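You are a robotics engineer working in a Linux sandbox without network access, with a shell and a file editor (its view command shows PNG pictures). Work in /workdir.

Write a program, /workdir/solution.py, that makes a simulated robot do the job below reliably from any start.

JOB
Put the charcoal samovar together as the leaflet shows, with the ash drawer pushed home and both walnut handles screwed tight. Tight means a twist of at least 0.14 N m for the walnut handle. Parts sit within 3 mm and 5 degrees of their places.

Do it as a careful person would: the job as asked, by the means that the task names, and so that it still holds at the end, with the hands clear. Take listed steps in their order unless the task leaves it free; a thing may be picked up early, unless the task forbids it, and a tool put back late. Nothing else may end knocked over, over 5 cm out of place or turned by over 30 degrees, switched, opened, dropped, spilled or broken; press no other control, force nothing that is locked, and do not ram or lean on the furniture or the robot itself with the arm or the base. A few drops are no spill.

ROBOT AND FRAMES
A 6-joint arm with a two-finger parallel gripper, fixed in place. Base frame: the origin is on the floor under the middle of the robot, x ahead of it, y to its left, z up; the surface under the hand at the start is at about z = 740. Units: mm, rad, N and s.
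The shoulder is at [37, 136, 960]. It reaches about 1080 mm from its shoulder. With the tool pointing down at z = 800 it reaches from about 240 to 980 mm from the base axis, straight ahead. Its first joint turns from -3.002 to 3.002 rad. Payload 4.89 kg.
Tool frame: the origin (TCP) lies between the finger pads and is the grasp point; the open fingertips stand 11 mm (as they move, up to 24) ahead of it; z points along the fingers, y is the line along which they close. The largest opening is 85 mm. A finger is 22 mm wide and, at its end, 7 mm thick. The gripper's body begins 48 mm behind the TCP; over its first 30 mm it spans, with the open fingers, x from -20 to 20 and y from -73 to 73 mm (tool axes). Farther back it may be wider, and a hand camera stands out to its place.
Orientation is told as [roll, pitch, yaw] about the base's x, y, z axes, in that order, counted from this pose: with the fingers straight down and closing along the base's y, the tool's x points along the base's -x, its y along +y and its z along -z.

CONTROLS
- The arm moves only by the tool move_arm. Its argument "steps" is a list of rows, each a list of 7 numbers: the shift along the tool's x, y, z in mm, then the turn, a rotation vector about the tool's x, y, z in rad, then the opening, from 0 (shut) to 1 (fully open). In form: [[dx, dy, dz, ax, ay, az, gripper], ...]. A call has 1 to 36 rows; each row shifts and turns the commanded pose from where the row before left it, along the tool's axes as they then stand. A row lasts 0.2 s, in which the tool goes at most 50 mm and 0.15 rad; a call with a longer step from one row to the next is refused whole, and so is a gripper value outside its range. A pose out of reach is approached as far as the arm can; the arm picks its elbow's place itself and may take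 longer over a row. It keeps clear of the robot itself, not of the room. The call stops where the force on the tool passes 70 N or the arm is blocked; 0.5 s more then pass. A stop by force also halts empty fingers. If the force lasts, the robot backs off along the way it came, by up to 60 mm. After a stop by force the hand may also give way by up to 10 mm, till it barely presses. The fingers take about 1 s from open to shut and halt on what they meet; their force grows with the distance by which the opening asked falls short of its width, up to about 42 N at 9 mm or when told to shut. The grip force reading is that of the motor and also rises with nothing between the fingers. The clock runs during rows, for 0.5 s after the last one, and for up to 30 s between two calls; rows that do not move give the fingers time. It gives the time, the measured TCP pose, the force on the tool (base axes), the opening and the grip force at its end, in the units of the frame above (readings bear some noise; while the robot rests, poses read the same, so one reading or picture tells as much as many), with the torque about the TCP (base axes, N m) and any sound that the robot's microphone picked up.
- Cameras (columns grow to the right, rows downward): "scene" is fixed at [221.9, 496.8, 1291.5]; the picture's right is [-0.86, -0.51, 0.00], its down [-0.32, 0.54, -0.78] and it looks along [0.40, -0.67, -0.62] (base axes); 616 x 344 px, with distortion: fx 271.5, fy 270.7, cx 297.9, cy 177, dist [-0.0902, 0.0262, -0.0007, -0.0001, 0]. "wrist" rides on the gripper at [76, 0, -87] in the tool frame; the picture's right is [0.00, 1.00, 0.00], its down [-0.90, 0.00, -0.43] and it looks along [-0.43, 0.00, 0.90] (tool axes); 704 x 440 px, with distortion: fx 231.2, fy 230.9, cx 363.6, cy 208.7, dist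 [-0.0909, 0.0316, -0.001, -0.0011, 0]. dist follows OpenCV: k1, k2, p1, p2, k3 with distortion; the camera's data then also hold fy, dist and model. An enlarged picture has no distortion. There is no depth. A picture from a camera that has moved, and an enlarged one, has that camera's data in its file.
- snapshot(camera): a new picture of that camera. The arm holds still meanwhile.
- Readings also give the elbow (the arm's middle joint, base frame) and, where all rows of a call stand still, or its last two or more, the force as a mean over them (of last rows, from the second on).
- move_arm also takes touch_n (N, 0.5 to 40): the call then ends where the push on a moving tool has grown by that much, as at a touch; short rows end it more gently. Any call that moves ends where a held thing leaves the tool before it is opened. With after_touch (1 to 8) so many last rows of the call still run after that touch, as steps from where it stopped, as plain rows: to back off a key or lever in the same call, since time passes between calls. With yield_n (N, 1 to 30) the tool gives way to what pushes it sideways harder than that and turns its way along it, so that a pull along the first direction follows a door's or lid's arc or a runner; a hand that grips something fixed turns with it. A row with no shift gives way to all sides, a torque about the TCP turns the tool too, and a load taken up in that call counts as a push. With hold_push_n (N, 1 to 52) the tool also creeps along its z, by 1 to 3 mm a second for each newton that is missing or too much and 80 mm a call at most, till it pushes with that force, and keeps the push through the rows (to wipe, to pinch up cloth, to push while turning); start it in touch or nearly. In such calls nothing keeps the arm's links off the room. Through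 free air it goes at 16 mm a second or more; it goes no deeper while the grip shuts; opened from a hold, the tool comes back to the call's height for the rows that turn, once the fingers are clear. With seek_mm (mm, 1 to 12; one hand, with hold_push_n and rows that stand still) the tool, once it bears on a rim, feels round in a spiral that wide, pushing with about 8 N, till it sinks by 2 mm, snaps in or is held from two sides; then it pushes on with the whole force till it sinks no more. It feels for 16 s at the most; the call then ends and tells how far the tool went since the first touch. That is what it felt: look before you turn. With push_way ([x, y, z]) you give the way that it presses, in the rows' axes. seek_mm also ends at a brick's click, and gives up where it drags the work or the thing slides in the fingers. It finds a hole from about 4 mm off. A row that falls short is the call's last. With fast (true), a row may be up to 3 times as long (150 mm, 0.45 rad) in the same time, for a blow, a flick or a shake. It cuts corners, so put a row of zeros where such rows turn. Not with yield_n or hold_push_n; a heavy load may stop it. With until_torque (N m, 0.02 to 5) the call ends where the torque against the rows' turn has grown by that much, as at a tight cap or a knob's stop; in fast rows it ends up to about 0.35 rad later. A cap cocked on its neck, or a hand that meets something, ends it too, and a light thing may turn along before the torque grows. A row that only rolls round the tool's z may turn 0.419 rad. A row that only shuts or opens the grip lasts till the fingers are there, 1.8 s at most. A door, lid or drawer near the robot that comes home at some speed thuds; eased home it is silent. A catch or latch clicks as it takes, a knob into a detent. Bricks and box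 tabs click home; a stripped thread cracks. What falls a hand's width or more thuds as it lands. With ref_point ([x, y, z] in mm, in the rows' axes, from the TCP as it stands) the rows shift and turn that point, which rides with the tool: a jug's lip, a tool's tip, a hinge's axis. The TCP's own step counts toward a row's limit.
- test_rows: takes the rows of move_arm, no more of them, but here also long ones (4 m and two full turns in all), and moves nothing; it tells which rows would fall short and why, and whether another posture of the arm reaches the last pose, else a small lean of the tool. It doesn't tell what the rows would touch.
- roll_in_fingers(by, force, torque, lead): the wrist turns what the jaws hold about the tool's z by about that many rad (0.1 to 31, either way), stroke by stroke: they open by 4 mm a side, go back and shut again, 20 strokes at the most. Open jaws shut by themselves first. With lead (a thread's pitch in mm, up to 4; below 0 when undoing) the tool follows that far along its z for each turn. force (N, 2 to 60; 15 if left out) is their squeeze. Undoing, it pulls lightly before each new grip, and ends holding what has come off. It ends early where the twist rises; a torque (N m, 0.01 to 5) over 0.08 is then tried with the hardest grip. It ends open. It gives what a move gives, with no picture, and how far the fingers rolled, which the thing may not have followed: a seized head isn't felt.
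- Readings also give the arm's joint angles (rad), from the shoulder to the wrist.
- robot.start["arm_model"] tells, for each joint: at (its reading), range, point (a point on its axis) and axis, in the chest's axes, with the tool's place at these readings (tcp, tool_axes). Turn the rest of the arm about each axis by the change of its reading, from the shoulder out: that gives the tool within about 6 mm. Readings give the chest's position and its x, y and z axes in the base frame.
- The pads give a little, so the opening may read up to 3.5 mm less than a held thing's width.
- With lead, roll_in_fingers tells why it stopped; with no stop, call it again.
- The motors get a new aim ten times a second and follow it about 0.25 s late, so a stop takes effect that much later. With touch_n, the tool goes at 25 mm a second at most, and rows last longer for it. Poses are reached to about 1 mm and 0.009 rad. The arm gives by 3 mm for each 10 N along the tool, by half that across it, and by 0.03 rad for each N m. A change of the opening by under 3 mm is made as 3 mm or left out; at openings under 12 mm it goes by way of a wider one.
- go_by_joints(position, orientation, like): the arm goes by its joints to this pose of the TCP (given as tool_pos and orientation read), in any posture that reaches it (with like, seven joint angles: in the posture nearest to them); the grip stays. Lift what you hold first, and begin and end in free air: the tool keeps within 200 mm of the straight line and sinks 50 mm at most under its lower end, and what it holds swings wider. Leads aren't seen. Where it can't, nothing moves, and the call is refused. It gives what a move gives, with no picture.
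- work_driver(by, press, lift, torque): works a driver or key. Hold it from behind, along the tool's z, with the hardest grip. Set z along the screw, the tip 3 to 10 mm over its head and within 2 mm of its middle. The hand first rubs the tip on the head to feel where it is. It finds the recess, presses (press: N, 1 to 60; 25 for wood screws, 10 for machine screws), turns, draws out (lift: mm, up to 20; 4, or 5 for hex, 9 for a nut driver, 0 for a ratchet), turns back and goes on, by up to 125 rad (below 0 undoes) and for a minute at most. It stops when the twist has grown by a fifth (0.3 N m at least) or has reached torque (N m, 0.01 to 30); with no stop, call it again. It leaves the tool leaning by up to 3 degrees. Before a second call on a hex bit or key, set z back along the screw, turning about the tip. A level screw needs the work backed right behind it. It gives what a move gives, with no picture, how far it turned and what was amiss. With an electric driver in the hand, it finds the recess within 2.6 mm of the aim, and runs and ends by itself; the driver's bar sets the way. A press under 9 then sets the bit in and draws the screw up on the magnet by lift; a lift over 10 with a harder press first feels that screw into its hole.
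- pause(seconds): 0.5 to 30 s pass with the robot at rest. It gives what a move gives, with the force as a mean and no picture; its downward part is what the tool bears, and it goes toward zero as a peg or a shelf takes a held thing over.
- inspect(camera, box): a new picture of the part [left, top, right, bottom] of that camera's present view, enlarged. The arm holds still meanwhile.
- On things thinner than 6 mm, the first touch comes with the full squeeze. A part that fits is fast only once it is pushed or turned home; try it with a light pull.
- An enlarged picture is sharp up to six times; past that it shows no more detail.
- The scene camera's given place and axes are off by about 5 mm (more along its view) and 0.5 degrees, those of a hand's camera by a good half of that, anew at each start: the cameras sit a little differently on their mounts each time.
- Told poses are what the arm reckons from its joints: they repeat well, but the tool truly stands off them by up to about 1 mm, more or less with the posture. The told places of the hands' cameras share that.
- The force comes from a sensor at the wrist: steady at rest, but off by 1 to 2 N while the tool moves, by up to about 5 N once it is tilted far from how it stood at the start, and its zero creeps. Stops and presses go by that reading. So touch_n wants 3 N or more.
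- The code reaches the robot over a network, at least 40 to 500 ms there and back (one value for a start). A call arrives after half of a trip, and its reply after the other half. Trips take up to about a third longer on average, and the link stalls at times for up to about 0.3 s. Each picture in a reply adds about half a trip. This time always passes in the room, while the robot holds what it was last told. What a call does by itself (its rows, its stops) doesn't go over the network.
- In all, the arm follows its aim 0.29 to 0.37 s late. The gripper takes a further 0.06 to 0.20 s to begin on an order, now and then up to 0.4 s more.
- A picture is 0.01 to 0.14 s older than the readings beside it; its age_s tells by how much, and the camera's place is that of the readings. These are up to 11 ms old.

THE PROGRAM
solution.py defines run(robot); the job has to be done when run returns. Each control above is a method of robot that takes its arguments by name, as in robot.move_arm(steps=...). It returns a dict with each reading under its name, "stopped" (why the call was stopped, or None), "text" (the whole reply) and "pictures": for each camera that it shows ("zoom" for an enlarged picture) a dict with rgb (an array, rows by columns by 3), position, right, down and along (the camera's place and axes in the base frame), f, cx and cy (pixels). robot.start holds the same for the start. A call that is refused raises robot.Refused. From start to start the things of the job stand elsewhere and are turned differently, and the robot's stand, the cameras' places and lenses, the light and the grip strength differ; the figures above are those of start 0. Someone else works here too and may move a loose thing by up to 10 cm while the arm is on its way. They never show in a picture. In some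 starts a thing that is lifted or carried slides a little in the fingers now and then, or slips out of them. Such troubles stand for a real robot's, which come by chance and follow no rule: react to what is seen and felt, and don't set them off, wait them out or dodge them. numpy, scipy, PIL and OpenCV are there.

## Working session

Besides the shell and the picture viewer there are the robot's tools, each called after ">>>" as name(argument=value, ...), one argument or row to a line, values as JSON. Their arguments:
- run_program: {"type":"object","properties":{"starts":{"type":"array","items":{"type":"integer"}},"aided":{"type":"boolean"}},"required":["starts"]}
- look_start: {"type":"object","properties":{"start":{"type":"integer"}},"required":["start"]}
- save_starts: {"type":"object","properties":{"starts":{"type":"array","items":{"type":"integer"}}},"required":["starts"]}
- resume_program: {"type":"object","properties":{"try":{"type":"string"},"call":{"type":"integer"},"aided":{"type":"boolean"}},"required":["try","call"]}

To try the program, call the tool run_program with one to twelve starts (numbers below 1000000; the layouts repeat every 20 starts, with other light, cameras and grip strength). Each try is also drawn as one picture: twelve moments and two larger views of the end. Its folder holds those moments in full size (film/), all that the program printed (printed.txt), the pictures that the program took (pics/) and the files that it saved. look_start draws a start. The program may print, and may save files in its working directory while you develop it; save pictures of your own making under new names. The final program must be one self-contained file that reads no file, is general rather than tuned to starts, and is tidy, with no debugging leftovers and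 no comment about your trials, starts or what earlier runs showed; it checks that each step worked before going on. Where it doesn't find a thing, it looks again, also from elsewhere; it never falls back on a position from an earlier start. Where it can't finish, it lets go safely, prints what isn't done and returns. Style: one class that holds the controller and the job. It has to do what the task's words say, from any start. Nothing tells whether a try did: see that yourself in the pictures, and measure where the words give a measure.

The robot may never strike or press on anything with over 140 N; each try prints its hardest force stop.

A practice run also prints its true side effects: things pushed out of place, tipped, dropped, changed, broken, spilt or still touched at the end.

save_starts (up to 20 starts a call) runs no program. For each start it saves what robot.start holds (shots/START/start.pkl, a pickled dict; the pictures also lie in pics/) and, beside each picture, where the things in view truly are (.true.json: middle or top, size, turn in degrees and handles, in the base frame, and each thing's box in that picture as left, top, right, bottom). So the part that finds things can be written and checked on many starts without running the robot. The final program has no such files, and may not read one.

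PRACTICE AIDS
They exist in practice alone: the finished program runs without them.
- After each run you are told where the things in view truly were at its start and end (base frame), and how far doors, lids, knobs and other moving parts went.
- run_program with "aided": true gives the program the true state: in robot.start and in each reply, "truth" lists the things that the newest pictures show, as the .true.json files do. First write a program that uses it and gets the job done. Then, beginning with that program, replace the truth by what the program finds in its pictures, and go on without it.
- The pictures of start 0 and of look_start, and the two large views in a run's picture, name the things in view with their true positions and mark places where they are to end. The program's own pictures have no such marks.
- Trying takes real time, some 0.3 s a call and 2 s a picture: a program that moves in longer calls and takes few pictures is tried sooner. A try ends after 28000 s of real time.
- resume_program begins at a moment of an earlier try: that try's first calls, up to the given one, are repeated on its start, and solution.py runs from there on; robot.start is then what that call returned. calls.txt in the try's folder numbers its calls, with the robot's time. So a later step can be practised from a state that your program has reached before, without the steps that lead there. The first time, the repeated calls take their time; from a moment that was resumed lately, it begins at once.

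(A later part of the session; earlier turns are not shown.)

```bash
cd /workdir; cat src/b_vis.py
```

```text
# ---------------------------------------------------------------------------------------------
# Seeing shapes in pictures
# ---------------------------------------------------------------------------------------------

# How far a pose may stray in a fit: three shifts and three turns.
STANDING = (6, 6, 0.2, 0.001, 0.001, 0.1)
LYING = (6, 6, 2, 0.1, 0.1, 0.1)


def colour_gains(rgb):
    """Factors that undo the light's cast and strength, judged by the table's wood."""
    shades = np.log(rgb.reshape(-1, 3) + 4.0)
    red, yellow = (shades[:, :2] - shades[:, 1:]).T
    wood = shades[(red > 0.06) & (red < 0.4) & (yellow > 0.2) & (yellow < 0.7)]
    return TABLE_COLOUR / np.exp(np.median(wood, 0)) if len(wood) > 1000 else np.ones(3)


def make_view(picture, camera, gains, screens):
    """A picture with its camera's pose and with the things that may hide others in it."""
    image = cv2.GaussianBlur(np.float32(picture['rgb'] * gains), (0, 0), 0.8)
    return SimpleNamespace(image=image, camera=camera, focal=picture['f'], screens=screens,
                           centre=np.array([picture['cx'], picture['cy']]),
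                           size=np.array(image.shape[1::-1]),
                           edges=edge_maps(image), colours=material_maps(image))


def material_maps(image):
    """For each material, how much likelier it is at each pixel than bare table or tray."""
    def shade(rgb):
        return np.log(np.reshape(rgb, (-1, 3)) + 10.0) @ [[12.5, 0, 1.1], [-12.5, 9, 1.1],
                                                          [0, -9, 1.1]]

    shades = shade(image)
    odds = np.array([np.exp(np.float32(cdist(shade(colours), shades, 'sqeuclidean')) / -2).mean(0)
                     for colours in PALETTE.values()])
    shares = (odds / (odds.sum(0) + 1e-4)).reshape(-1, *image.shape[:2])
    maps = shares - shares[0] - shares[1]
    maps[1] += shares[1]
    return maps


def edge_maps(image):
    """How clear an edge runs through each pixel, for eight directions."""
    gx, gy = (cv2.Sobel(image, cv2.CV_32F, *d) / 4 for d in ((1, 0), (0, 1)))
    xx, xy, yy = (np.sum(a * b, 2) for a, b in ((gx, gx), (gx, gy), (gy, gy)))
    total = xx + yy + 1e-3
    strength = total / (total + 14 ** 2)
    maps = []
    for a in np.arange(8) * PI / 8:
        c, s = float(np.cos(a)), float(np.sin(a))
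        maps.append(strength * ((c * c * xx + 2 * c * s * xy + s * s * yy) / total) ** 4)
    return np.array(maps)


def pixels(view, points):
    """Pixels of points that are given in the camera's axes."""
    return points[..., :2] / np.maximum(points[..., 2:], 1) * view.focal + view.centre


def on_level(view, pixel, height):
    """Where a pixel's ray meets a level plane."""
    ray = view.camera[:3, :3] @ np.r_[(pixel - view.centre) / view.focal, 1]
    return view.camera[:3, 3] + ray * (height - view.camera[2, 3]) / ray[2]


def scale_at(view, point):
    """Pixels for a mm at that point."""
    return view.focal / max(apply(inv(view.camera), point)[2], 1)


def in_frame(view, uv):
    return (uv > 4).all(-1) & (uv < view.size - 5).all(-1)


def facing(model, T):
    """Which faces the camera sees from the front; T leads from the model to the camera."""
    return np.sum(model.normals * (inv(T)[:3, 3] - model.faces[:, 0]), 1) > 0


def triangles(model, T):
    faces = model.faces[facing(model, T)]
    return apply(T, np.concatenate([faces[:, [0, 1, 2]], faces[:, [0, 2, 3]]]))


def screen_triangles(view, but=None):
    """The triangles of all that may stand before a thing, in the camera's axes."""
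    return np.concatenate([triangles(thing.model, inv(view.camera) @ thing.pose)
                           for thing in view.screens if thing is not but])


def hidden(points, tris):
    """Which points lie behind a triangle, all in the camera's axes."""
    if not len(points):
        return np.zeros(0, bool)
    flat = tris[..., :2] / np.maximum(tris[..., 2:], 1)
    rays = points[:, :2] / points[:, 2:]
    tris = tris[(flat.max(1) > rays.min(0)).all(1) & (flat.min(1) < rays.max(0)).all(1)
                & (tris[..., 2].min(1) < points[:, 2].max())]
    shares = inv(tris[np.abs(np.linalg.det(tris)) > 1e-2]).astype(np.float32)
    nearer = (points * (1 - 1 / norm(points, axis=1))[:, None]).astype(np.float32)
    a, b, c = (nearer @ shares[:, :, k].T for k in range(3))
    return ((np.minimum(np.minimum(a, b), c) > 0) & (a + b + c > 1)).any(1)


def outline(view, model, T, screens, count=400):
    """Points on the edges that the picture should show; T leads from the model to the camera.

    Gives the points in the model's axes, their pixels, the edges' normals in the picture, and
    how many pixels of edge each point stands for."""
    front = facing(model, T)[model.sides]
    edges = model.edges[(front[:, 0] != front[:, 1]) | (model.crease & front.any(1))]
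    ends = apply(T, edges)
    uv = pixels(view, ends)
    keep = (ends[..., 2] > 20).all(1) & (uv.max(1) > 0).all(1) & (uv.min(1) < view.size).all(1)
    edges, way = edges[keep], uv[keep, 1] - uv[keep, 0]
    length = norm(way, axis=1)
    run = np.cumsum(length)
    spacing = max(length.sum() / count, 1.5)
    along = np.arange(spacing / 2, length.sum(), spacing)
    k = np.searchsorted(run, along).clip(0, len(run) - 1)
    points = edges[k, 1] + (edges[k, 0] - edges[k, 1]) * ((run[k] - along) / length[k])[:, None]
    seen = apply(T, points)
    keep = in_frame(view, pixels(view, seen))
    keep[keep] = ~hidden(seen[keep], np.concatenate([triangles(model, T), screens]))
    k = k[keep]
    normals = np.c_[-way[k, 1], way[k, 0]] / length[k, None]
    return points[keep], pixels(view, seen[keep]), normals, spacing


def surface(view, model, T, screens, count=500):
    """Evenly spread pixels that should show the model, their materials, and the area (mm2)."""
    stride = max(len(model.cloud) // count, 1)
    points = apply(T, model.cloud[::stride])
    face_on = -np.sum(model.cloud_normals[::stride] @ T[:3, :3].T * points, 1)
    keep = face_on > norm(points, axis=1) * (np.arange(len(points)) * 0.618 % 1)
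    keep &= in_frame(view, pixels(view, points)) & (points[:, 2] > 20)
    keep[keep] = ~hidden(points[keep], np.concatenate([triangles(model, T), screens]))
    return pixels(view, points[keep]), model.cloud_paint[::stride][keep], 8 * stride * keep.sum()


def direction_of(normals):
    return np.round(np.arctan2(normals[:, 1], normals[:, 0]) / (PI / 8)).astype(int) % 8


def shifted_mean(maps, layers, uv, reach):
    """The mean of the maps over the given pixels, for each shift of them up to reach."""
    total = np.zeros((2 * reach + 1, 2 * reach + 1), np.float32)
    height, width = maps.shape[1:]
    for layer, (u, v) in zip(layers, np.round(uv).astype(int) - reach):
        patch = maps[layer, max(v, 0):v + len(total), max(u, 0):u + len(total)]
        top, left = max(-v, 0), max(-u, 0)
        total[top:top + patch.shape[0], left:left + patch.shape[1]] += patch
    return total / max(len(uv), 1)


def nearest_edges(view, uv, normals, reach):
    """How far along its normal each point finds an edge, and how clear that edge is."""
    steps = np.arange(-np.ceil(reach) - 2, np.ceil(reach) + 2.1, 0.5)
    line = uv[:, None] + steps[:, None] * normals[:, None]
    profile = 0
    for side in (-1.5, 0, 1.5):
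        grid = (line + side * normals[:, None, ::-1] * (1, -1)).astype(np.float32)
        profile = profile + cv2.remap(view.image, grid[..., 0], grid[..., 1], cv2.INTER_LINEAR,
                                      borderMode=cv2.BORDER_REPLICATE) / 3
    slope, steps = norm(profile[:, 4:] - profile[:, :-4], axis=2), steps[2:-2]
    before, here, after = slope[:, :-2], slope[:, 1:-1], slope[:, 2:]
    merit = ((here >= before) & (here > after)) * here / (here + 25)
    merit *= np.exp(-(steps[1:-1] / reach) ** 2)
    best = np.arange(len(uv)), merit.argmax(1)
    a, b, c = before[best], here[best], after[best]
    offset = steps[best[1] + 1] + 0.25 * np.clip((a - c) / np.minimum(a - 2 * b + c, -1e-6), -2, 2)
    return offset, (merit[best] > 0) * b * b / (b * b + 12 ** 2)


def adjust(sights, placing, spreads, reaches, count=400):
    """Fit parameters so that the models' edges lie on the pictures' edges.

    sights are (view, model, screens); placing(parameters) gives for each sight the pose of the
    model in the camera's axes. spreads tell how far each parameter may stray from zero. A round
    with a reach over 2.5 mm first slides each outline as a whole to where it fits best."""
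    spreads = np.array(spreads, float)
    x = np.zeros(len(spreads))
    for reach in reaches:
        pairs = []
        for (view, model, screens), T in zip(sights, placing(x * spreads)):
            points, uv, normals, spacing = outline(view, model, T, screens, count)
            if len(points) < 8:
                pairs.append(None)
                continue
            scale = view.focal / apply(T, points)[:, 2].mean()
            span = max(reach * scale, 1.6)
            if reach > 2.5:
                fits = shifted_mean(view.edges, direction_of(normals), uv, int(span))
                uv = uv + np.array(np.unravel_index(fits.argmax(), fits.shape))[::-1] - int(span)
                span = max(1.5 * scale, 2)
            offset, clear = nearest_edges(view, uv, normals, span)
            weight = np.sqrt(clear / (1 + (3 * offset / span) ** 2) * min(spacing / 12, 1))
            pairs.append((points, uv + offset[:, None] * normals, normals * weight[:, None]))

        def misfit(x):
            return np.concatenate([x] + [
                np.sum((pixels(sight[0], apply(T, pair[0])) - pair[1]) * pair[2], 1)
                for sight, T, pair in zip(sights, placing(x * spreads), pairs) if pair])

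        now = misfit(x)
        slopes = np.array([misfit(x + 1e-3 * step) - now for step in np.eye(len(x))]).T / 1e-3
        x = x - np.linalg.lstsq(slopes, now, rcond=None)[0]
    return x * spreads


def refit(thing, views, spreads, reaches, axes=np.eye(4)):
    """A thing's pose, fitted to pictures by shifts along and turns about the given axes."""
    frame = axes.copy()
    frame[:3, 3] = apply(thing.pose, thing.model.middle)
    start = inv(frame) @ thing.pose
    cameras = [inv(view.camera) @ frame for view in views]
    x = adjust([(view, thing.model, screen_triangles(view, thing)) for view in views],
               lambda x: [T @ pose(x[:3], x[3:]) @ start for T in cameras], spreads, reaches)
    return frame @ pose(x[:3], x[3:]) @ start


def judge(view, thing, colours):
    """What share of a thing a picture should show, and how well its edges and colours agree."""
    T = inv(view.camera) @ thing.pose
    screens = screen_triangles(view, thing)
    _, uv, normals, _ = outline(view, thing.model, T, screens)
    spots, paint, area = surface(view, thing.model, T, screens)
    if len(uv) < 12 or len(spots) < 8:
        return SimpleNamespace(shown=0.0, edges=0.0, colours=0.0)
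    boundless = SimpleNamespace(focal=1, centre=np.full(2, 1e3), size=np.full(2, 2e3))
    layers = direction_of(normals)
    edges = np.max([view.edges[layers, v, u] for side in (-1, 0, 1)
                    for u, v in [np.round(uv + side * normals).astype(int).T]], 0)
    return SimpleNamespace(shown=area / surface(boundless, thing.model, T, screens[:0])[2],
                           edges=edges.mean(),
                           colours=shifted_mean(colours, paint, spots, 0).item())


def slide(view, colours, model, P, screens, reach):
    """Slide a model level, by up to reach, to its best match. Gives the evidence and the pose."""
    T = inv(view.camera) @ P
    middle = apply(P, model.middle)
    scale = scale_at(view, middle)
    span = min(int(reach * scale) + 1, 90)
    _, uv, normals, spacing = outline(view, model, T, screens, 160)
    spots, paint, area = surface(view, model, T, screens)
    edges = shifted_mean(view.edges, direction_of(normals), uv, span)
    evidence = (area * (shifted_mean(colours, paint, spots, span) - 0.15)
                + 8 * len(uv) * spacing / scale * (edges - 0.2))
    shift = np.array(np.unravel_index(evidence.argmax(), evidence.shape))[::-1] - span
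    there = on_level(view, pixels(view, apply(T, model.middle)) + shift, middle[2])
    return evidence.max(), pose(there - middle) @ P


def unclaimed(view):
    """The material maps, without what belongs to the things that are known already."""
    claimed = np.zeros(view.image.shape[:2], np.uint8)
    tris = screen_triangles(view)
    for corners in pixels(view, tris[tris[..., 2].min(1) > 5]):
        cv2.fillConvexPoly(claimed, np.round(corners).astype(np.int32), 1)
    return np.where(cv2.dilate(claimed, np.ones((5, 5))), np.float32(0), view.colours)


def patches(colour, size, count):
    """The middles of the clearest patches in a material's map, each about size pixels wide."""
    small = cv2.resize(colour.clip(0), None, fx=0.25, fy=0.25, interpolation=cv2.INTER_AREA)
    inner, outer = (cv2.GaussianBlur(small, (0, 0), size * k / 4) for k in (0.3, 0.7))
    merit = inner - 0.8 * outer
    peaks = (merit == cv2.dilate(merit, np.ones((5, 5)))) & (merit > 0.07)
    return np.argwhere(peaks)[np.argsort(-merit[peaks])][:count, ::-1] * 4 + 1.5


def attitudes(kind, tilts):
    """Turns that cover all the ways in which a thing may lie at the given tilts."""
    for tilt in tilts:
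        on_end = tilt in (0, PI)
        headings = 1 if on_end and kind in ROUND else 36 if model_of(kind).radius > 50 else 18
        rolls = 1 if on_end or kind in ROUND else 4
        for h, r in product(range(headings), range(rolls)):
            yield spin(2 * PI * h / headings) @ pose(turn=(0, tilt, 0)) @ spin(r * PI / 2)


def candidates(view, colours, kind, tilts, floor_at):
    """Likely poses of a thing at the patches of its leading material, with their evidence."""
    model = model_of(kind)
    leading = MATERIALS.index(SHAPES[kind][0][0])
    cloud = model.cloud[model.cloud_paint == leading]
    size = 1.9 * norm(cloud.std(0))
    scale = scale_at(view, on_level(view, view.size / 2, TABLE_HEIGHT))
    screens = screen_triangles(view)

    def ranked(poses, reach):
        found = []
        for P in poses:
            corners = apply(P, model.corners)
            P = pose((0, 0, floor_at(corners.mean(0)) - corners[:, 2].min())) @ P
            found.append(slide(view, colours, model, P, screens, reach))
        return sorted(found, key=lambda pair: -pair[0])

    def placed(turn, pixel):
        anchor = apply(turn, cloud.mean(0))
        height = TABLE_HEIGHT + anchor[2] - apply(turn, model.corners)[:, 2].min()
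        return pose(on_level(view, pixel, height) - anchor) @ turn

    rough = [pair for pixel in patches(colours[leading], size * scale, 4) for pair in
             ranked([placed(turn, pixel) for turn in attitudes(kind, tilts)], 0.7 * size - 5)[:4]]
    least = 0.4 * max([evidence for evidence, _ in rough] + [1])
    for P in (P for evidence, P in rough if evidence > least):
        level = tilt_of(P) < 0.01
        for step, reach in ((0.14, 0.3 * size), (0.07, 0.2 * size), (0.03, 5)):
            turns = [pose(turn=way * axis) for axis in ([UP] if level else P[:3, :3].T)
                     for way in (step, -step)]
            P = ranked([P] + [about(apply(P, model.middle), T) @ P for T in turns], reach)[0][1]
        thing = SimpleNamespace(model=model, pose=P)
        P = refit(thing, [view], STANDING if level else LYING, (4, 2, 1.2))
        yield slide(view, colours, model, P, screens, 0)[0] * (1.05 if level else 1), P
```

```bash
cd /workdir; cat src/c_job.py src/d_arm.py
```

```text
# ---------------------------------------------------------------------------------------------
# The leaflet, and the ways to hold each part
# ---------------------------------------------------------------------------------------------

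def leaflet_step(kind, seat, way_in, leans=(-0.35, 0, 0.35), sits_on=None):
    """seat is the part's pose in the samovar's axes; way_in are its offsets from the seat on
    the way there; leans are the hand's least, best and greatest lean against the part."""
    return SimpleNamespace(kind=kind, seat=seat, way_in=np.array(way_in, float), leans=leans,
                           sits_on=sits_on, part=None)


LEAFLET = [
    ('ash drawer', spin(PI / 4) @ pose((-41.2, 0, 13)), [(-106, 0, 0), (-68, 0, 0)],
     (-0.65, -0.47, -0.3)),
    ('drip bowl', pose((-126, 0, 12)), [(-50, 0, 12), (0, 0, 10)], (-0.8, -0.63, -0.45)),
    ('tap key', pose((-96, 0, 75.5)), [(0, 0, 31)], (-0.87, -0.16, 0.35)),
    ('walnut handle', pose((0, -108, 118)), [(0, 0, 19)], (-0.01, 0, 0.01)),
    ('walnut handle', pose((0, 108, 118)), [(0, 0, 19)], (-0.01, 0, 0.01)),
    ('fire pipe', pose((0, 0, 62)), [(0, 0, 38)]),
    ('tank lid', pose((0, 0, 144)), [(0, 0, 63)], (-0.2, 0, 0.2), 'fire pipe'),
    ('pierced crown', pose((0, 0, 186)), [(0, 0, 21)], (-0.35, 0, 0.35), 'fire pipe'),
    ('teapot', pose((0, 0, 205)), [(0, 0, 25)], (-0.35, 0, 0.35), 'pierced crown'),
    ('teapot lid', pose((0, 0, 267.5)), [(0, 0, 15)], (-0.35, 0, 0.35), 'teapot'),
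]

# Where the pads may meet a part (they close along that pose's y), its width there, and how far
# behind the fingertips. A part is put on the samovar by the first of its sites.
SITES = {
    'ash drawer': [(pose((-49, 0, 11)), 16, 6), (pose((22, 0, 12)), 26, 6),
                   (pose((22, 0, 9.5), (PI / 2, 0, 0)), 19, 8)],
    'drip bowl': [(pose((0, 0, 20)), 56, 6)],
    'tap key': [(pose((0, 0, 40)), 32, 9)],
    'walnut handle': [(pose((0, 0, 30)), 27, 9)],
    'fire pipe': [(pose((0, 0, 122)), 36, 10), (pose((0, 0, 75)), 36, 10)],
    'tank lid': [(pose((0, 0, 34)), 52, 9)],
    'pierced crown': [(pose((0, 0, 27)), 60, 8)],
    'teapot': [(pose((0, 0, 62)), 52, 6)],
    'teapot lid': [(pose((0, 0, 24)), 16, 6)],
}

OPEN = 85                    # the widest opening
STEEPEST = 0.87              # the tool's greatest tilt
BACK = pose((0, 0, -50))     # from a grip to where the hand waits before it
STUD_TOUCH = 6               # how high above its seat a handle meets the thread
TIGHT = 0.2                  # N m, with a margin over what the job asks for a handle


def new_thing(kind, at=None, state='missing'):
    """state is 'missing' (its pose, if any, is only a hint), 'loose', 'held' or 'seated'."""
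    return SimpleNamespace(kind=kind, model=model_of(kind), pose=at, state=state, views=[])


def middle_of(thing):
    return apply(thing.pose, thing.model.middle)


def spins_of(kind):
    """The turns about a part's own axis at which it can be gripped."""
    count = 24 if kind in ROUND or kind == 'teapot' else 2
    return wrap(np.arange(count) * 2 * PI / count)


def alike_poses(kind, P):
    """All poses in which a part looks and serves as it does at P."""
    return [P @ spin(a) for a in spins_of(kind)] if kind in ROUND or kind == 'tap key' else [P]


def nearest_alike(kind, goal, P):
    """Of the poses that are as good as goal, the one that takes the least turn from P."""
    if kind in ROUND:
        nearest = swing(P[:3, 2], goal[:3, 2]) @ P
        nearest[:3, 3] = goal[:3, 3]
        return nearest
    return min(alike_poses(kind, goal), key=lambda Q: norm(turn_of(Q @ inv(P))))


def tidied(kind, P):
    """The same lie of a round thing, told so that its y is level and the pipe's z points up."""
    if kind == 'fire pipe' and P[2, 2] < 0:
        P = P @ about(model_of(kind).middle, pose(turn=(0, PI, 0)))
    if kind not in ROUND:
        return P
    heading = np.arctan2(P[1, 2], P[0, 2]) if tilt_of(P) > 0.01 else 0
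    return pose(P[:3, 3], (0, 0, heading)) @ pose(turn=(0, tilt_of(P), 0))


def grips_for(part, sites, leans, lean_cost=1.5):
    """The grips on a part that the hand can take from above, the more natural ones first."""
    least, best, greatest = leans
    grips = []
    for (site, width, depth), turn, lean in product(sites, spins_of(part.kind),
                                                    np.arange(-20, 20) * PI / 20):
        hold = site @ pointing(turn, lean)
        tilt = PI - tilt_of(part.pose @ hold)
        if not least <= lean <= greatest or tilt > STEEPEST:
            continue
        base = (0.3 * abs(course_of(part.pose @ hold)[3]) + lean_cost * abs(lean - best)
                + 4 * abs((part.pose @ hold)[2, 1]))
        asides = (0, -4, 4, -7.5, 7.5) if tilt > 0.3 and greatest > 0.1 else (0,)
        for aside, deep, play in product(asides, (depth, 3.5), (22, 13)):
            grips.append(SimpleNamespace(
                tool=hold @ pose((aside, 0, deep - tip_reach(width))), point=site[:3, 3],
                width=width, opening=min(width + play, OPEN),
                cost=base + 0.1 * abs(aside) + 0.15 * (depth - deep) + 0.01 * (22 - play)))
    return sorted(grips, key=lambda grip: grip.cost)


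def course_of(T):
    """A tool pose as position, yaw and the two components of its tilt."""
    tilt = swing(-UP, T[:3, 2])
    level = inv(tilt) @ T
    return np.r_[T[:3, 3], np.arctan2(-level[0, 1], level[1, 1]), turn_of(tilt)[:2]]


def hand_clearance(gap, T, points):
    """How far the hand at T stays from the nearest of the points; below zero where they meet."""
    hand = hand_of(int(round(gap)))
    into = hand.into_boxes @ inv(T)
    outside = np.abs(points @ into[:, :3, :3].transpose(0, 2, 1) + into[:, None, :3, 3])
    outside -= hand.halves[:, None]
    return np.min(norm(outside.clip(0), axis=2) + outside.max(2).clip(max=0), initial=99)


class SamovarBuilder:
    """Drives the arm and does the job. A step that goes wrong raises RuntimeError."""

    def __init__(self, robot):
        self.robot = robot
        self.reading = robot.start
        self.aim = self.tool                  # the commanded pose
        self.opening = OPEN                   # the commanded opening
        self.links = {key: np.array(value) for key, value in robot.start['arm_model'].items()}
        self.chest = frame_of(robot.start['chest position'], robot.start['chest axes'])
        self.lens = robot.start['pictures']['wrist']
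        self.mount = inv(self.tool) @ camera_of(self.lens)
        self.mount_error = np.eye(4)
        self.gains = None
        self.table = TABLE_HEIGHT
        self.steps = [leaflet_step(*line) for line in LEAFLET]
        self.samovar = new_thing('samovar')
        self.trays = [new_thing('tray'), new_thing('tray')]
        self.holder = new_thing('key holder')
        self.parts = [new_thing(step.kind) for step in self.steps]
        self.held = None                      # the part in the fingers
        self.grip = None                      # how it was gripped
        self.in_hand = None                   # its pose in the tool's axes

    # ----- moving ----------------------------------------------------------------------------

    @property
    def tool(self):
        turn = Rotation.from_euler('xyz', self.reading['orientation']).as_rotvec()
        return pose(self.reading['tool_pos'], turn) @ pointing(0)

    def take_reply(self, reply, aim=None):
        """Note a call's readings; aim is where its rows led if they all ran as given."""
        self.reading = reply
        on_course = aim is not None and not reply['stopped']
        arrived = on_course and norm(aim[:3, 3] - reply['tool_pos']) < 4
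        self.aim = aim if arrived else self.tool
        if self.held:
            self.held.pose = self.tool @ self.in_hand
            if reply['finger_gap'] < self.grip.width - 6 or 'left the' in str(reply['stopped']):
                raise RuntimeError(f'the {self.held.kind} slipped')

    def move(self, goals, pace=20.0, touch=None):
        """Go straight from pose to pose, pace mm a row; a pose given twice makes a rest.

        With touch (N) the move ends where the tool meets something, and tells if it did."""
        way = [self.aim]
        for goal in goals:
            start = way[-1]
            shift, turn = goal[:3, 3] - start[:3, 3], turn_of(inv(start) @ goal)
            count = int(max(norm(shift) / pace, norm(turn) / 0.14)) + 1
            way += [pose(shift * k / count) @ start @ pose(turn=turn * k / count)
                    for k in range(1, count + 1)]
        options = {'touch_n': touch} if touch else {}
        for first in range(0, len(way) - 1, 36):
            leg = way[first:first + 37]
            rows = [np.r_[T[:3, 3], turn_of(T), self.opening / OPEN].tolist()
                    for T in inv(leg[:-1]) @ leg[1:]]
            self.take_reply(self.robot.move_arm(steps=rows, **options), leg[-1])
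            if self.reading['stopped'] and touch:
                return True
            if self.reading['stopped']:
                raise RuntimeError(f"the arm stopped: {self.reading['stopped']}")
        return False

    def feel_way(self, goals):
        """A slow move through a narrow place, which must not meet anything."""
        if self.move(goals, pace=5, touch=8):
            raise RuntimeError('something is in the way')

    def set_opening(self, gap):
        self.opening = min(gap, OPEN)
        self.move([self.aim] * 2)

    def arm_at(self, joints):
        """The tool's pose, and the points and axes of the joints, at these joint angles."""
        T, points, axes = self.chest, [], []
        for point, axis, angle in zip(self.links['point'], self.links['axis'],
                                      joints - self.links['at']):
            points.append(apply(T, point))
            axes.append(T[:3, :3] @ axis)
            T = T @ about(point, pose(turn=axis * angle))
        tool = T @ frame_of(self.links['tcp'], self.links['tool_axes'])
        return tool, np.array(points), np.array(axes)

    def joints_for(self, T):
        """The joint angles that put the tool at T, or None where that is out of easy reach."""
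        joints = self.links['at'].copy()
        here, there = self.links['tcp'], apply(inv(self.chest), T[:3, 3])
        joints[0] += np.arctan2(there[1], there[0]) - np.arctan2(here[1], here[0])
        joints[6] = wrap(joints[0] - course_of(T)[3])
        for _ in range(14):
            now, points, axes = self.arm_at(joints)
            miss = np.r_[T[:3, 3] - now[:3, 3], 300 * turn_of(T @ inv(now))]
            if norm(miss) < 2:
                low, high = np.delete(self.links['range'], 2, 0).T
                turning = np.delete(joints, 2)
                return joints if np.all((turning > low + 0.18) & (turning < high - 0.18)) else None
            slopes = np.r_[np.cross(axes, now[:3, 3] - points).T, 300 * axes.T]
            change = np.linalg.lstsq(slopes, miss, rcond=None)[0]
            joints += change / max(1, 2.5 * np.abs(change).max())
        return None

    def wrist_points(self, joints):
        """Points round the underside of the arm's wrist."""
        tool, points, _ = self.arm_at(joints)
        chain = np.array([points[3] * 0.3 + points[4] * 0.7, points[4], points[5],
                          apply(tool, (0, 0, -240))])
        middles = np.concatenate([chain, (chain[1:] + chain[:-1]) / 2])
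        ball = lathe([(0, -62), (44, -44), (62, 0)], sides=8).reshape(-1, 3)
        return (middles[:, None] + ball).reshape(-1, 3)

    def travel(self, goal):
        """Bring the tool to a pose: up, over all that stands between, and gently down."""
        joints = self.joints_for(goal)
        if joints is None:
            raise RuntimeError('a place is out of reach')
        ends = np.array([course_of(self.aim), course_of(goal)])
        for end, angles in zip(ends, (self.reading['joint angles'], joints)):
            end[3] += 2 * PI * round((angles[0] - angles[6] - end[3]) / (2 * PI))
        change = ends[1] - ends[0]
        pace = 26 if self.held else 44
        count = int(max(norm(change[:2]) / (0.7 * pace), norm(change[3:]) / 0.13)) + 2
        way = [pose(c[:3], (*c[4:], 0)) @ pointing(c[3]) for c in np.linspace(*ends, count)]

        # The empty hand keeps above the tallest part, wherever that may have been put.
        top_at = self.height_map(self.table + (0 if self.held else 140), self.held)
        hand = hand_of(self.grip.width if self.held else int(self.opening)).whole
        moving = [hand.corners, hand.cloud[::16]]
        if self.held:
            moving.append(apply(self.in_hand, self.held.model.cloud[::3]))
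        heights = []
        for T in way:
            points = apply(T, np.concatenate(moving))
            joints = self.joints_for(T)
            if joints is not None:
                points = np.r_[points, self.wrist_points(joints)]
            heights.append(T[2, 3] + max(np.max(top_at(points) + 20 - points[:, 2]), 0))
        heights = np.array(heights)
        apart = np.abs(np.arange(count) - np.arange(count)[:, None])
        heights = np.max(heights - 0.7 * pace * (apart - 1).clip(0), 1)
        heights = np.minimum(np.maximum.accumulate(heights),
                             np.maximum.accumulate(heights[::-1])[::-1])
        way = [pose((0, 0, height - T[2, 3])) @ T for T, height in zip(way, heights)]
        self.move(way[:1] * 2 + way + way[-1:], pace)
        if norm(self.tool[:2, 3] - goal[:2, 3]) > 5:
            raise RuntimeError('the arm fell short')
        if heights[-1] > goal[2, 3] + 0.5:
            self.feel_way([goal, goal])

    # ----- what stands on the table ------------------------------------------------------------

    def solids(self):
        """All things that have been seen; a missing one counts where it last was."""
        return [thing for thing in (self.samovar, self.holder, *self.trays, *self.parts)
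                if thing.pose is not None]

    def floor_at(self, points):
        """The height of the table, tray or base plate under the points."""
        points = np.asarray(points)
        floor = np.full(points.shape[:-1], self.table)
        for thing in (*self.trays, self.samovar):
            if thing.pose is not None:
                plate = SHAPES[thing.kind][0][1]
                local = apply(inv(thing.pose), points)[..., :2]
                over = (local > plate.min((0, 1))[:2]) & (local < plate.max((0, 1))[:2])
                floor = np.where(over.all(-1), self.table + plate[-1, 0, 2], floor)
        return floor

    def obstacles(self, but):
        """Points on all things but one, without the floors of the trays."""
        points = np.concatenate([apply(thing.pose, thing.model.cloud) for thing in self.solids()
                                 if thing is not but] + [np.zeros((0, 3))])
        return points[points[:, 2] > self.table + 5]

    def height_map(self, least, but):
        """A function that tells the height of the tallest thing within 20 mm of given points."""
        def cells(points):
            return tuple(((points[:, :2] + 1500) / 5).astype(int).clip(0, 599).T)

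        points = self.obstacles(but)
        tops = np.full((600, 600), least, np.float32)
        np.maximum.at(tops, cells(points), np.float32(points[:, 2]))
        tops = cv2.dilate(tops, cv2.getStructuringElement(cv2.MORPH_ELLIPSE, (9, 9)))
        return lambda points: tops[cells(points)]
```

```bash
cd /workdir; cat src/e_see.py
```

```text
    # ----- looking -----------------------------------------------------------------------------

    def picture(self, points):
        """An enlarged picture from the hand's camera that takes in the given points."""
        lens = self.lens
        rays = apply(inv(self.tool @ self.mount), points)
        rays = (rays / rays[:, 2:].clip(1)).clip((-1.7, -1.1, 1), (1.7, 1.1, 1))
        matrix = np.array([[lens['f'], 0, lens['cx']], [0, lens['f'], lens['cy']], [0, 0, 1]])
        uv = cv2.projectPoints(rays, np.zeros(3), np.zeros(3), matrix,
                               np.array(lens.get('dist', np.zeros(5)), float))[0][:, 0]
        size = np.array(lens['rgb'].shape[1::-1])
        low, high = uv.min(0).clip(0, size), uv.max(0).clip(0, size)
        half = size / 2 * np.max((high - low + 8) / size).clip(0.2, 1)
        middle = np.clip((low + high) / 2, half, size - half)
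        box = np.r_[middle - half, middle + half].round().astype(int).tolist()
        picture = self.robot.inspect(camera='wrist', box=box)['pictures']['zoom']
        if self.gains is None:
            self.gains = colour_gains(picture['rgb'])
        hand = SimpleNamespace(model=hand_of(int(round(self.reading['finger_gap']))).in_view,
                               pose=self.tool)
        screens = [hand] + [thing for thing in self.solids()
                            if thing.state != 'missing' and thing.kind != 'tray']
        return make_view(picture, camera_of(picture) @ self.mount_error, self.gains, screens)

    def look_at(self, point, distance, radius, yaw=0.0, lean=0.0):
        """A picture of the surroundings of a point, taken clear of the fingers."""
        ray = np.array([-0.17, 0, 0.985])
        poses = [pose(point) @ pointing(turn, lean - more) @ pose(-far * ray - self.mount[:3, 3])
                 for turn in (yaw, 0) for more in (0, 0.25, 0.5) for far in (distance,)]
        top_at = self.height_map(self.table + 140, self.held)
        for T in poses:
            points = apply(T, hand_of(OPEN).whole.corners)
            if self.held:
                points = np.r_[points, apply(T @ self.in_hand, self.held.model.corners)]
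            lack = max(np.max(top_at(points) + 21 - points[:, 2]), 0)
            back = -T[:3, :3] @ ray
            T = pose(back * lack / back[2]) @ T
            if self.joints_for(T) is not None:
                if not self.held:
                    self.opening = OPEN
                self.travel(T)
                ring = lathe([(radius, 0)], sides=12)[0]
                return self.picture(point + ring @ T[:3, :3].T)
        raise RuntimeError('a place cannot be looked at')

    def search(self, view, things, tilt_sets):
        """Look in a picture for those of the things that are missing."""
        missing = [thing for thing in things if thing.state == 'missing']
        if not missing:
            return
        colours = unclaimed(view)
        found = [(evidence, kind, P) for kind in sorted({thing.kind for thing in missing})
                 for tilts in tilt_sets
                 for evidence, P in candidates(view, colours, kind, tilts, self.floor_at)]
        for _, kind, P in sorted(found, key=lambda entry: -entry[0]):
            trial = new_thing(kind, P)
            apart = {id(thing): 999 if thing.pose is None else
                     norm(middle_of(thing) - middle_of(trial)) for thing in things}
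            alike = sorted((thing for thing in things if thing.kind == kind),
                           key=lambda thing: apart[id(thing)])
            taken = any(thing.state != 'missing' and apart[id(thing)] < thing.model.radius
                        for thing in alike)
            thing = next((thing for thing in alike if thing.state == 'missing'), None)
            if taken or thing is None:
                continue
            fit = judge(view, trial, colours)
            if fit.shown > 0.7 and fit.edges > 0.5 and fit.colours > 0.2:
                thing.pose, thing.state, thing.views = tidied(kind, P), 'loose', [view]
                if kind != 'tray':
                    view.screens.append(thing)
                    colours = unclaimed(view)

    def stands(self, thing):
        return (tilt_of(thing.pose) < 0.1
                and abs(thing.pose[2, 3] - self.floor_at(thing.pose[:3, 3])) < 4)

    def measure(self, part, views):
        """Refine a loose part's pose; one that stands is put level on its floor."""
        if not self.stands(part):
            part.pose = refit(part, views, LYING, (4, 2, 1.2, 1))
        if self.stands(part):
            part.pose = part.pose @ swing(UP, part.pose[2, :3])
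            part.pose[2, 3] = self.floor_at(part.pose[:3, 3])
            part.pose = refit(part, views[-1:], STANDING, (4, 2, 1.2, 1))

    def review(self, view, tilt_sets=((0,), (PI / 2,))):
        """Bring the places of the loose parts up to date with a picture."""
        for part in self.parts:
            if part.state != 'loose' or judge(view, part, view.colours).shown < 0.7:
                continue
            before = part.pose
            self.measure(part, part.views[-1:] + [view])
            part.views = part.views[-1:] + [view]
            fit = judge(view, part, view.colours)
            if fit.edges < 0.45 or fit.colours < 0.1:
                part.pose, part.state = before, 'missing'
                view.screens = [thing for thing in view.screens if thing is not part]
        self.search(view, self.parts, tilt_sets)

    def spots_round(self, centre):
        """Places on the table to look at, the nearest to a point first."""
        spots = [np.array([x, y, self.table]) for x in (400, 590, 780)
                 for y in (-520, -260, 0, 260, 520)]
        return sorted(spots, key=lambda spot: norm(spot - centre))

    def find(self, kind):
        """A loose part of that kind, just seen; one that stands is taken before one that lies."""
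        def choices(state):
            return [part for part in self.parts if part.kind == kind and part.state == state]

        def in_sight(point, distance, radius, yaw=0.0, lean=0.0, tilt_sets=((0,), (PI / 2,))):
            try:
                view = self.look_at(point, distance, radius, yaw, lean)
            except RuntimeError as trouble:
                print(f'Looking for the {kind}: {trouble}.')
                return None
            self.review(view, tilt_sets)
            seen = [part for part in choices('loose') if part.views and part.views[-1] is view]
            return min(seen, key=lambda part: tilt_of(part.pose), default=None)

        anyhow = ((0,), (PI / 2,), (0.45, 0.95), (2.1, 2.6), (PI,))
        known = sorted(choices('loose'), key=lambda part: tilt_of(part.pose)) + choices('missing')
        hint = next((part for part in known if part.pose is not None), self.samovar)
        place = middle_of(hint)
        usual = ((0,), (PI / 2,)) if hint.state == 'loose' else anyhow
        looks = [(place, 270, 105, 0, 0, usual), (place, 330, 170, 0, 0, anyhow),
                 (place, 280, 120, 1.2, -0.35, anyhow), (place, 280, 120, -1.2, -0.35, anyhow)]
        looks += [(spot, 350, 170, 0, 0, anyhow) for spot in self.spots_round(place)]
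        for look in looks:
            part = in_sight(*look)
            if part is not None and norm(middle_of(part)[:2] - look[0][:2]) > 60:
                part = in_sight(middle_of(part), 270, 105)
            if part is not None:
                return part
        raise LookupError(f'the {kind} is nowhere to be seen')

    def shift_samovar(self, P):
        """Take a new pose for the samovar; what sits on it goes along."""
        for part in self.parts:
            if part.state == 'seated':
                part.pose = P @ inv(self.samovar.pose) @ part.pose
        self.samovar.pose = P

    def find_samovar(self, centre, others=()):
        """Look over the table from high up till the samovar, and the other things, are seen."""
        before, self.samovar.state = self.samovar.pose, 'missing'
        things = [self.samovar, *others]
        for dx, dy in ((0, 0), (-70, -300), (-70, 300), (130, 0), (130, -300), (130, 300),
                       (-170, 0)):
            try:
                view = self.look_at(np.r_[centre[:2] + (dx, dy), self.table], 500, 280)
            except RuntimeError as trouble:
                print(f'Looking for the samovar: {trouble}.')
                continue
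            view.screens = [thing for thing in view.screens
                            if getattr(thing, 'state', None) != 'seated']
            self.search(view, things, ((0,),))
            if all(thing.state != 'missing' for thing in things):
                break
        if self.samovar.state == 'missing':
            raise LookupError('the samovar is nowhere to be seen')
        if before is not None:
            found, self.samovar.pose = self.samovar.pose, before
            self.shift_samovar(found)

    def calibrate(self):
        """Find how the camera truly sits on the hand, from views of the samovar all round."""
        samovar = self.samovar
        views = [self.look_at(middle_of(samovar), distance, 135, yaw, lean)
                 for distance, yaw, lean in ((270, -1.2, -0.3), (300, 0, -0.55),
                                             (270, 1.2, -0.3), (340, 0, 0))]
        start = samovar.pose

        def placed(x):
            return start @ pose(x[6:9], (0, 0, x[9]))

        def placing(x):
            return [inv(view.camera @ pose(x[:3], x[3:6]) @ pose(play[:3], play[3:])) @ placed(x)
                    for view, play in zip(views, x[10:].reshape(-1, 6))]

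        spreads = [3] * 3 + [0.006] * 3 + [10, 10, 1.5, 0.05] + ([0.4] * 3 + [0.0007] * 3) * 4
        x = adjust([(view, samovar.model, screen_triangles(view, samovar)) for view in views],
                   placing, spreads, (16, 8, 4, 2, 1.5, 1, 1, 1), 700)
        samovar.pose, error = placed(x), pose(x[:3], x[3:6])
        for view in views:
            view.camera = view.camera @ error
        if min(judge(view, samovar, view.colours).edges for view in views) < 0.5:
            return False
        self.mount_error = self.mount_error @ error
        self.table = samovar.pose[2, 3]
        return True

    def survey(self):
        """Find the samovar, the trays and the parts on them."""
        for _ in range(3):
            self.find_samovar(np.array([610.0, 0.0]), self.trays)
            if self.calibrate():
                break
        else:
            raise LookupError('the samovar cannot be made out')
        for tray in sorted((tray for tray in self.trays if tray.pose is not None),
                           key=lambda tray: -tray.pose[1, 3]):
            view = self.look_at(middle_of(tray), 350, 175)
            tray.state = 'missing'
            self.search(view, [tray], ((0,),))
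            self.review(view)
```

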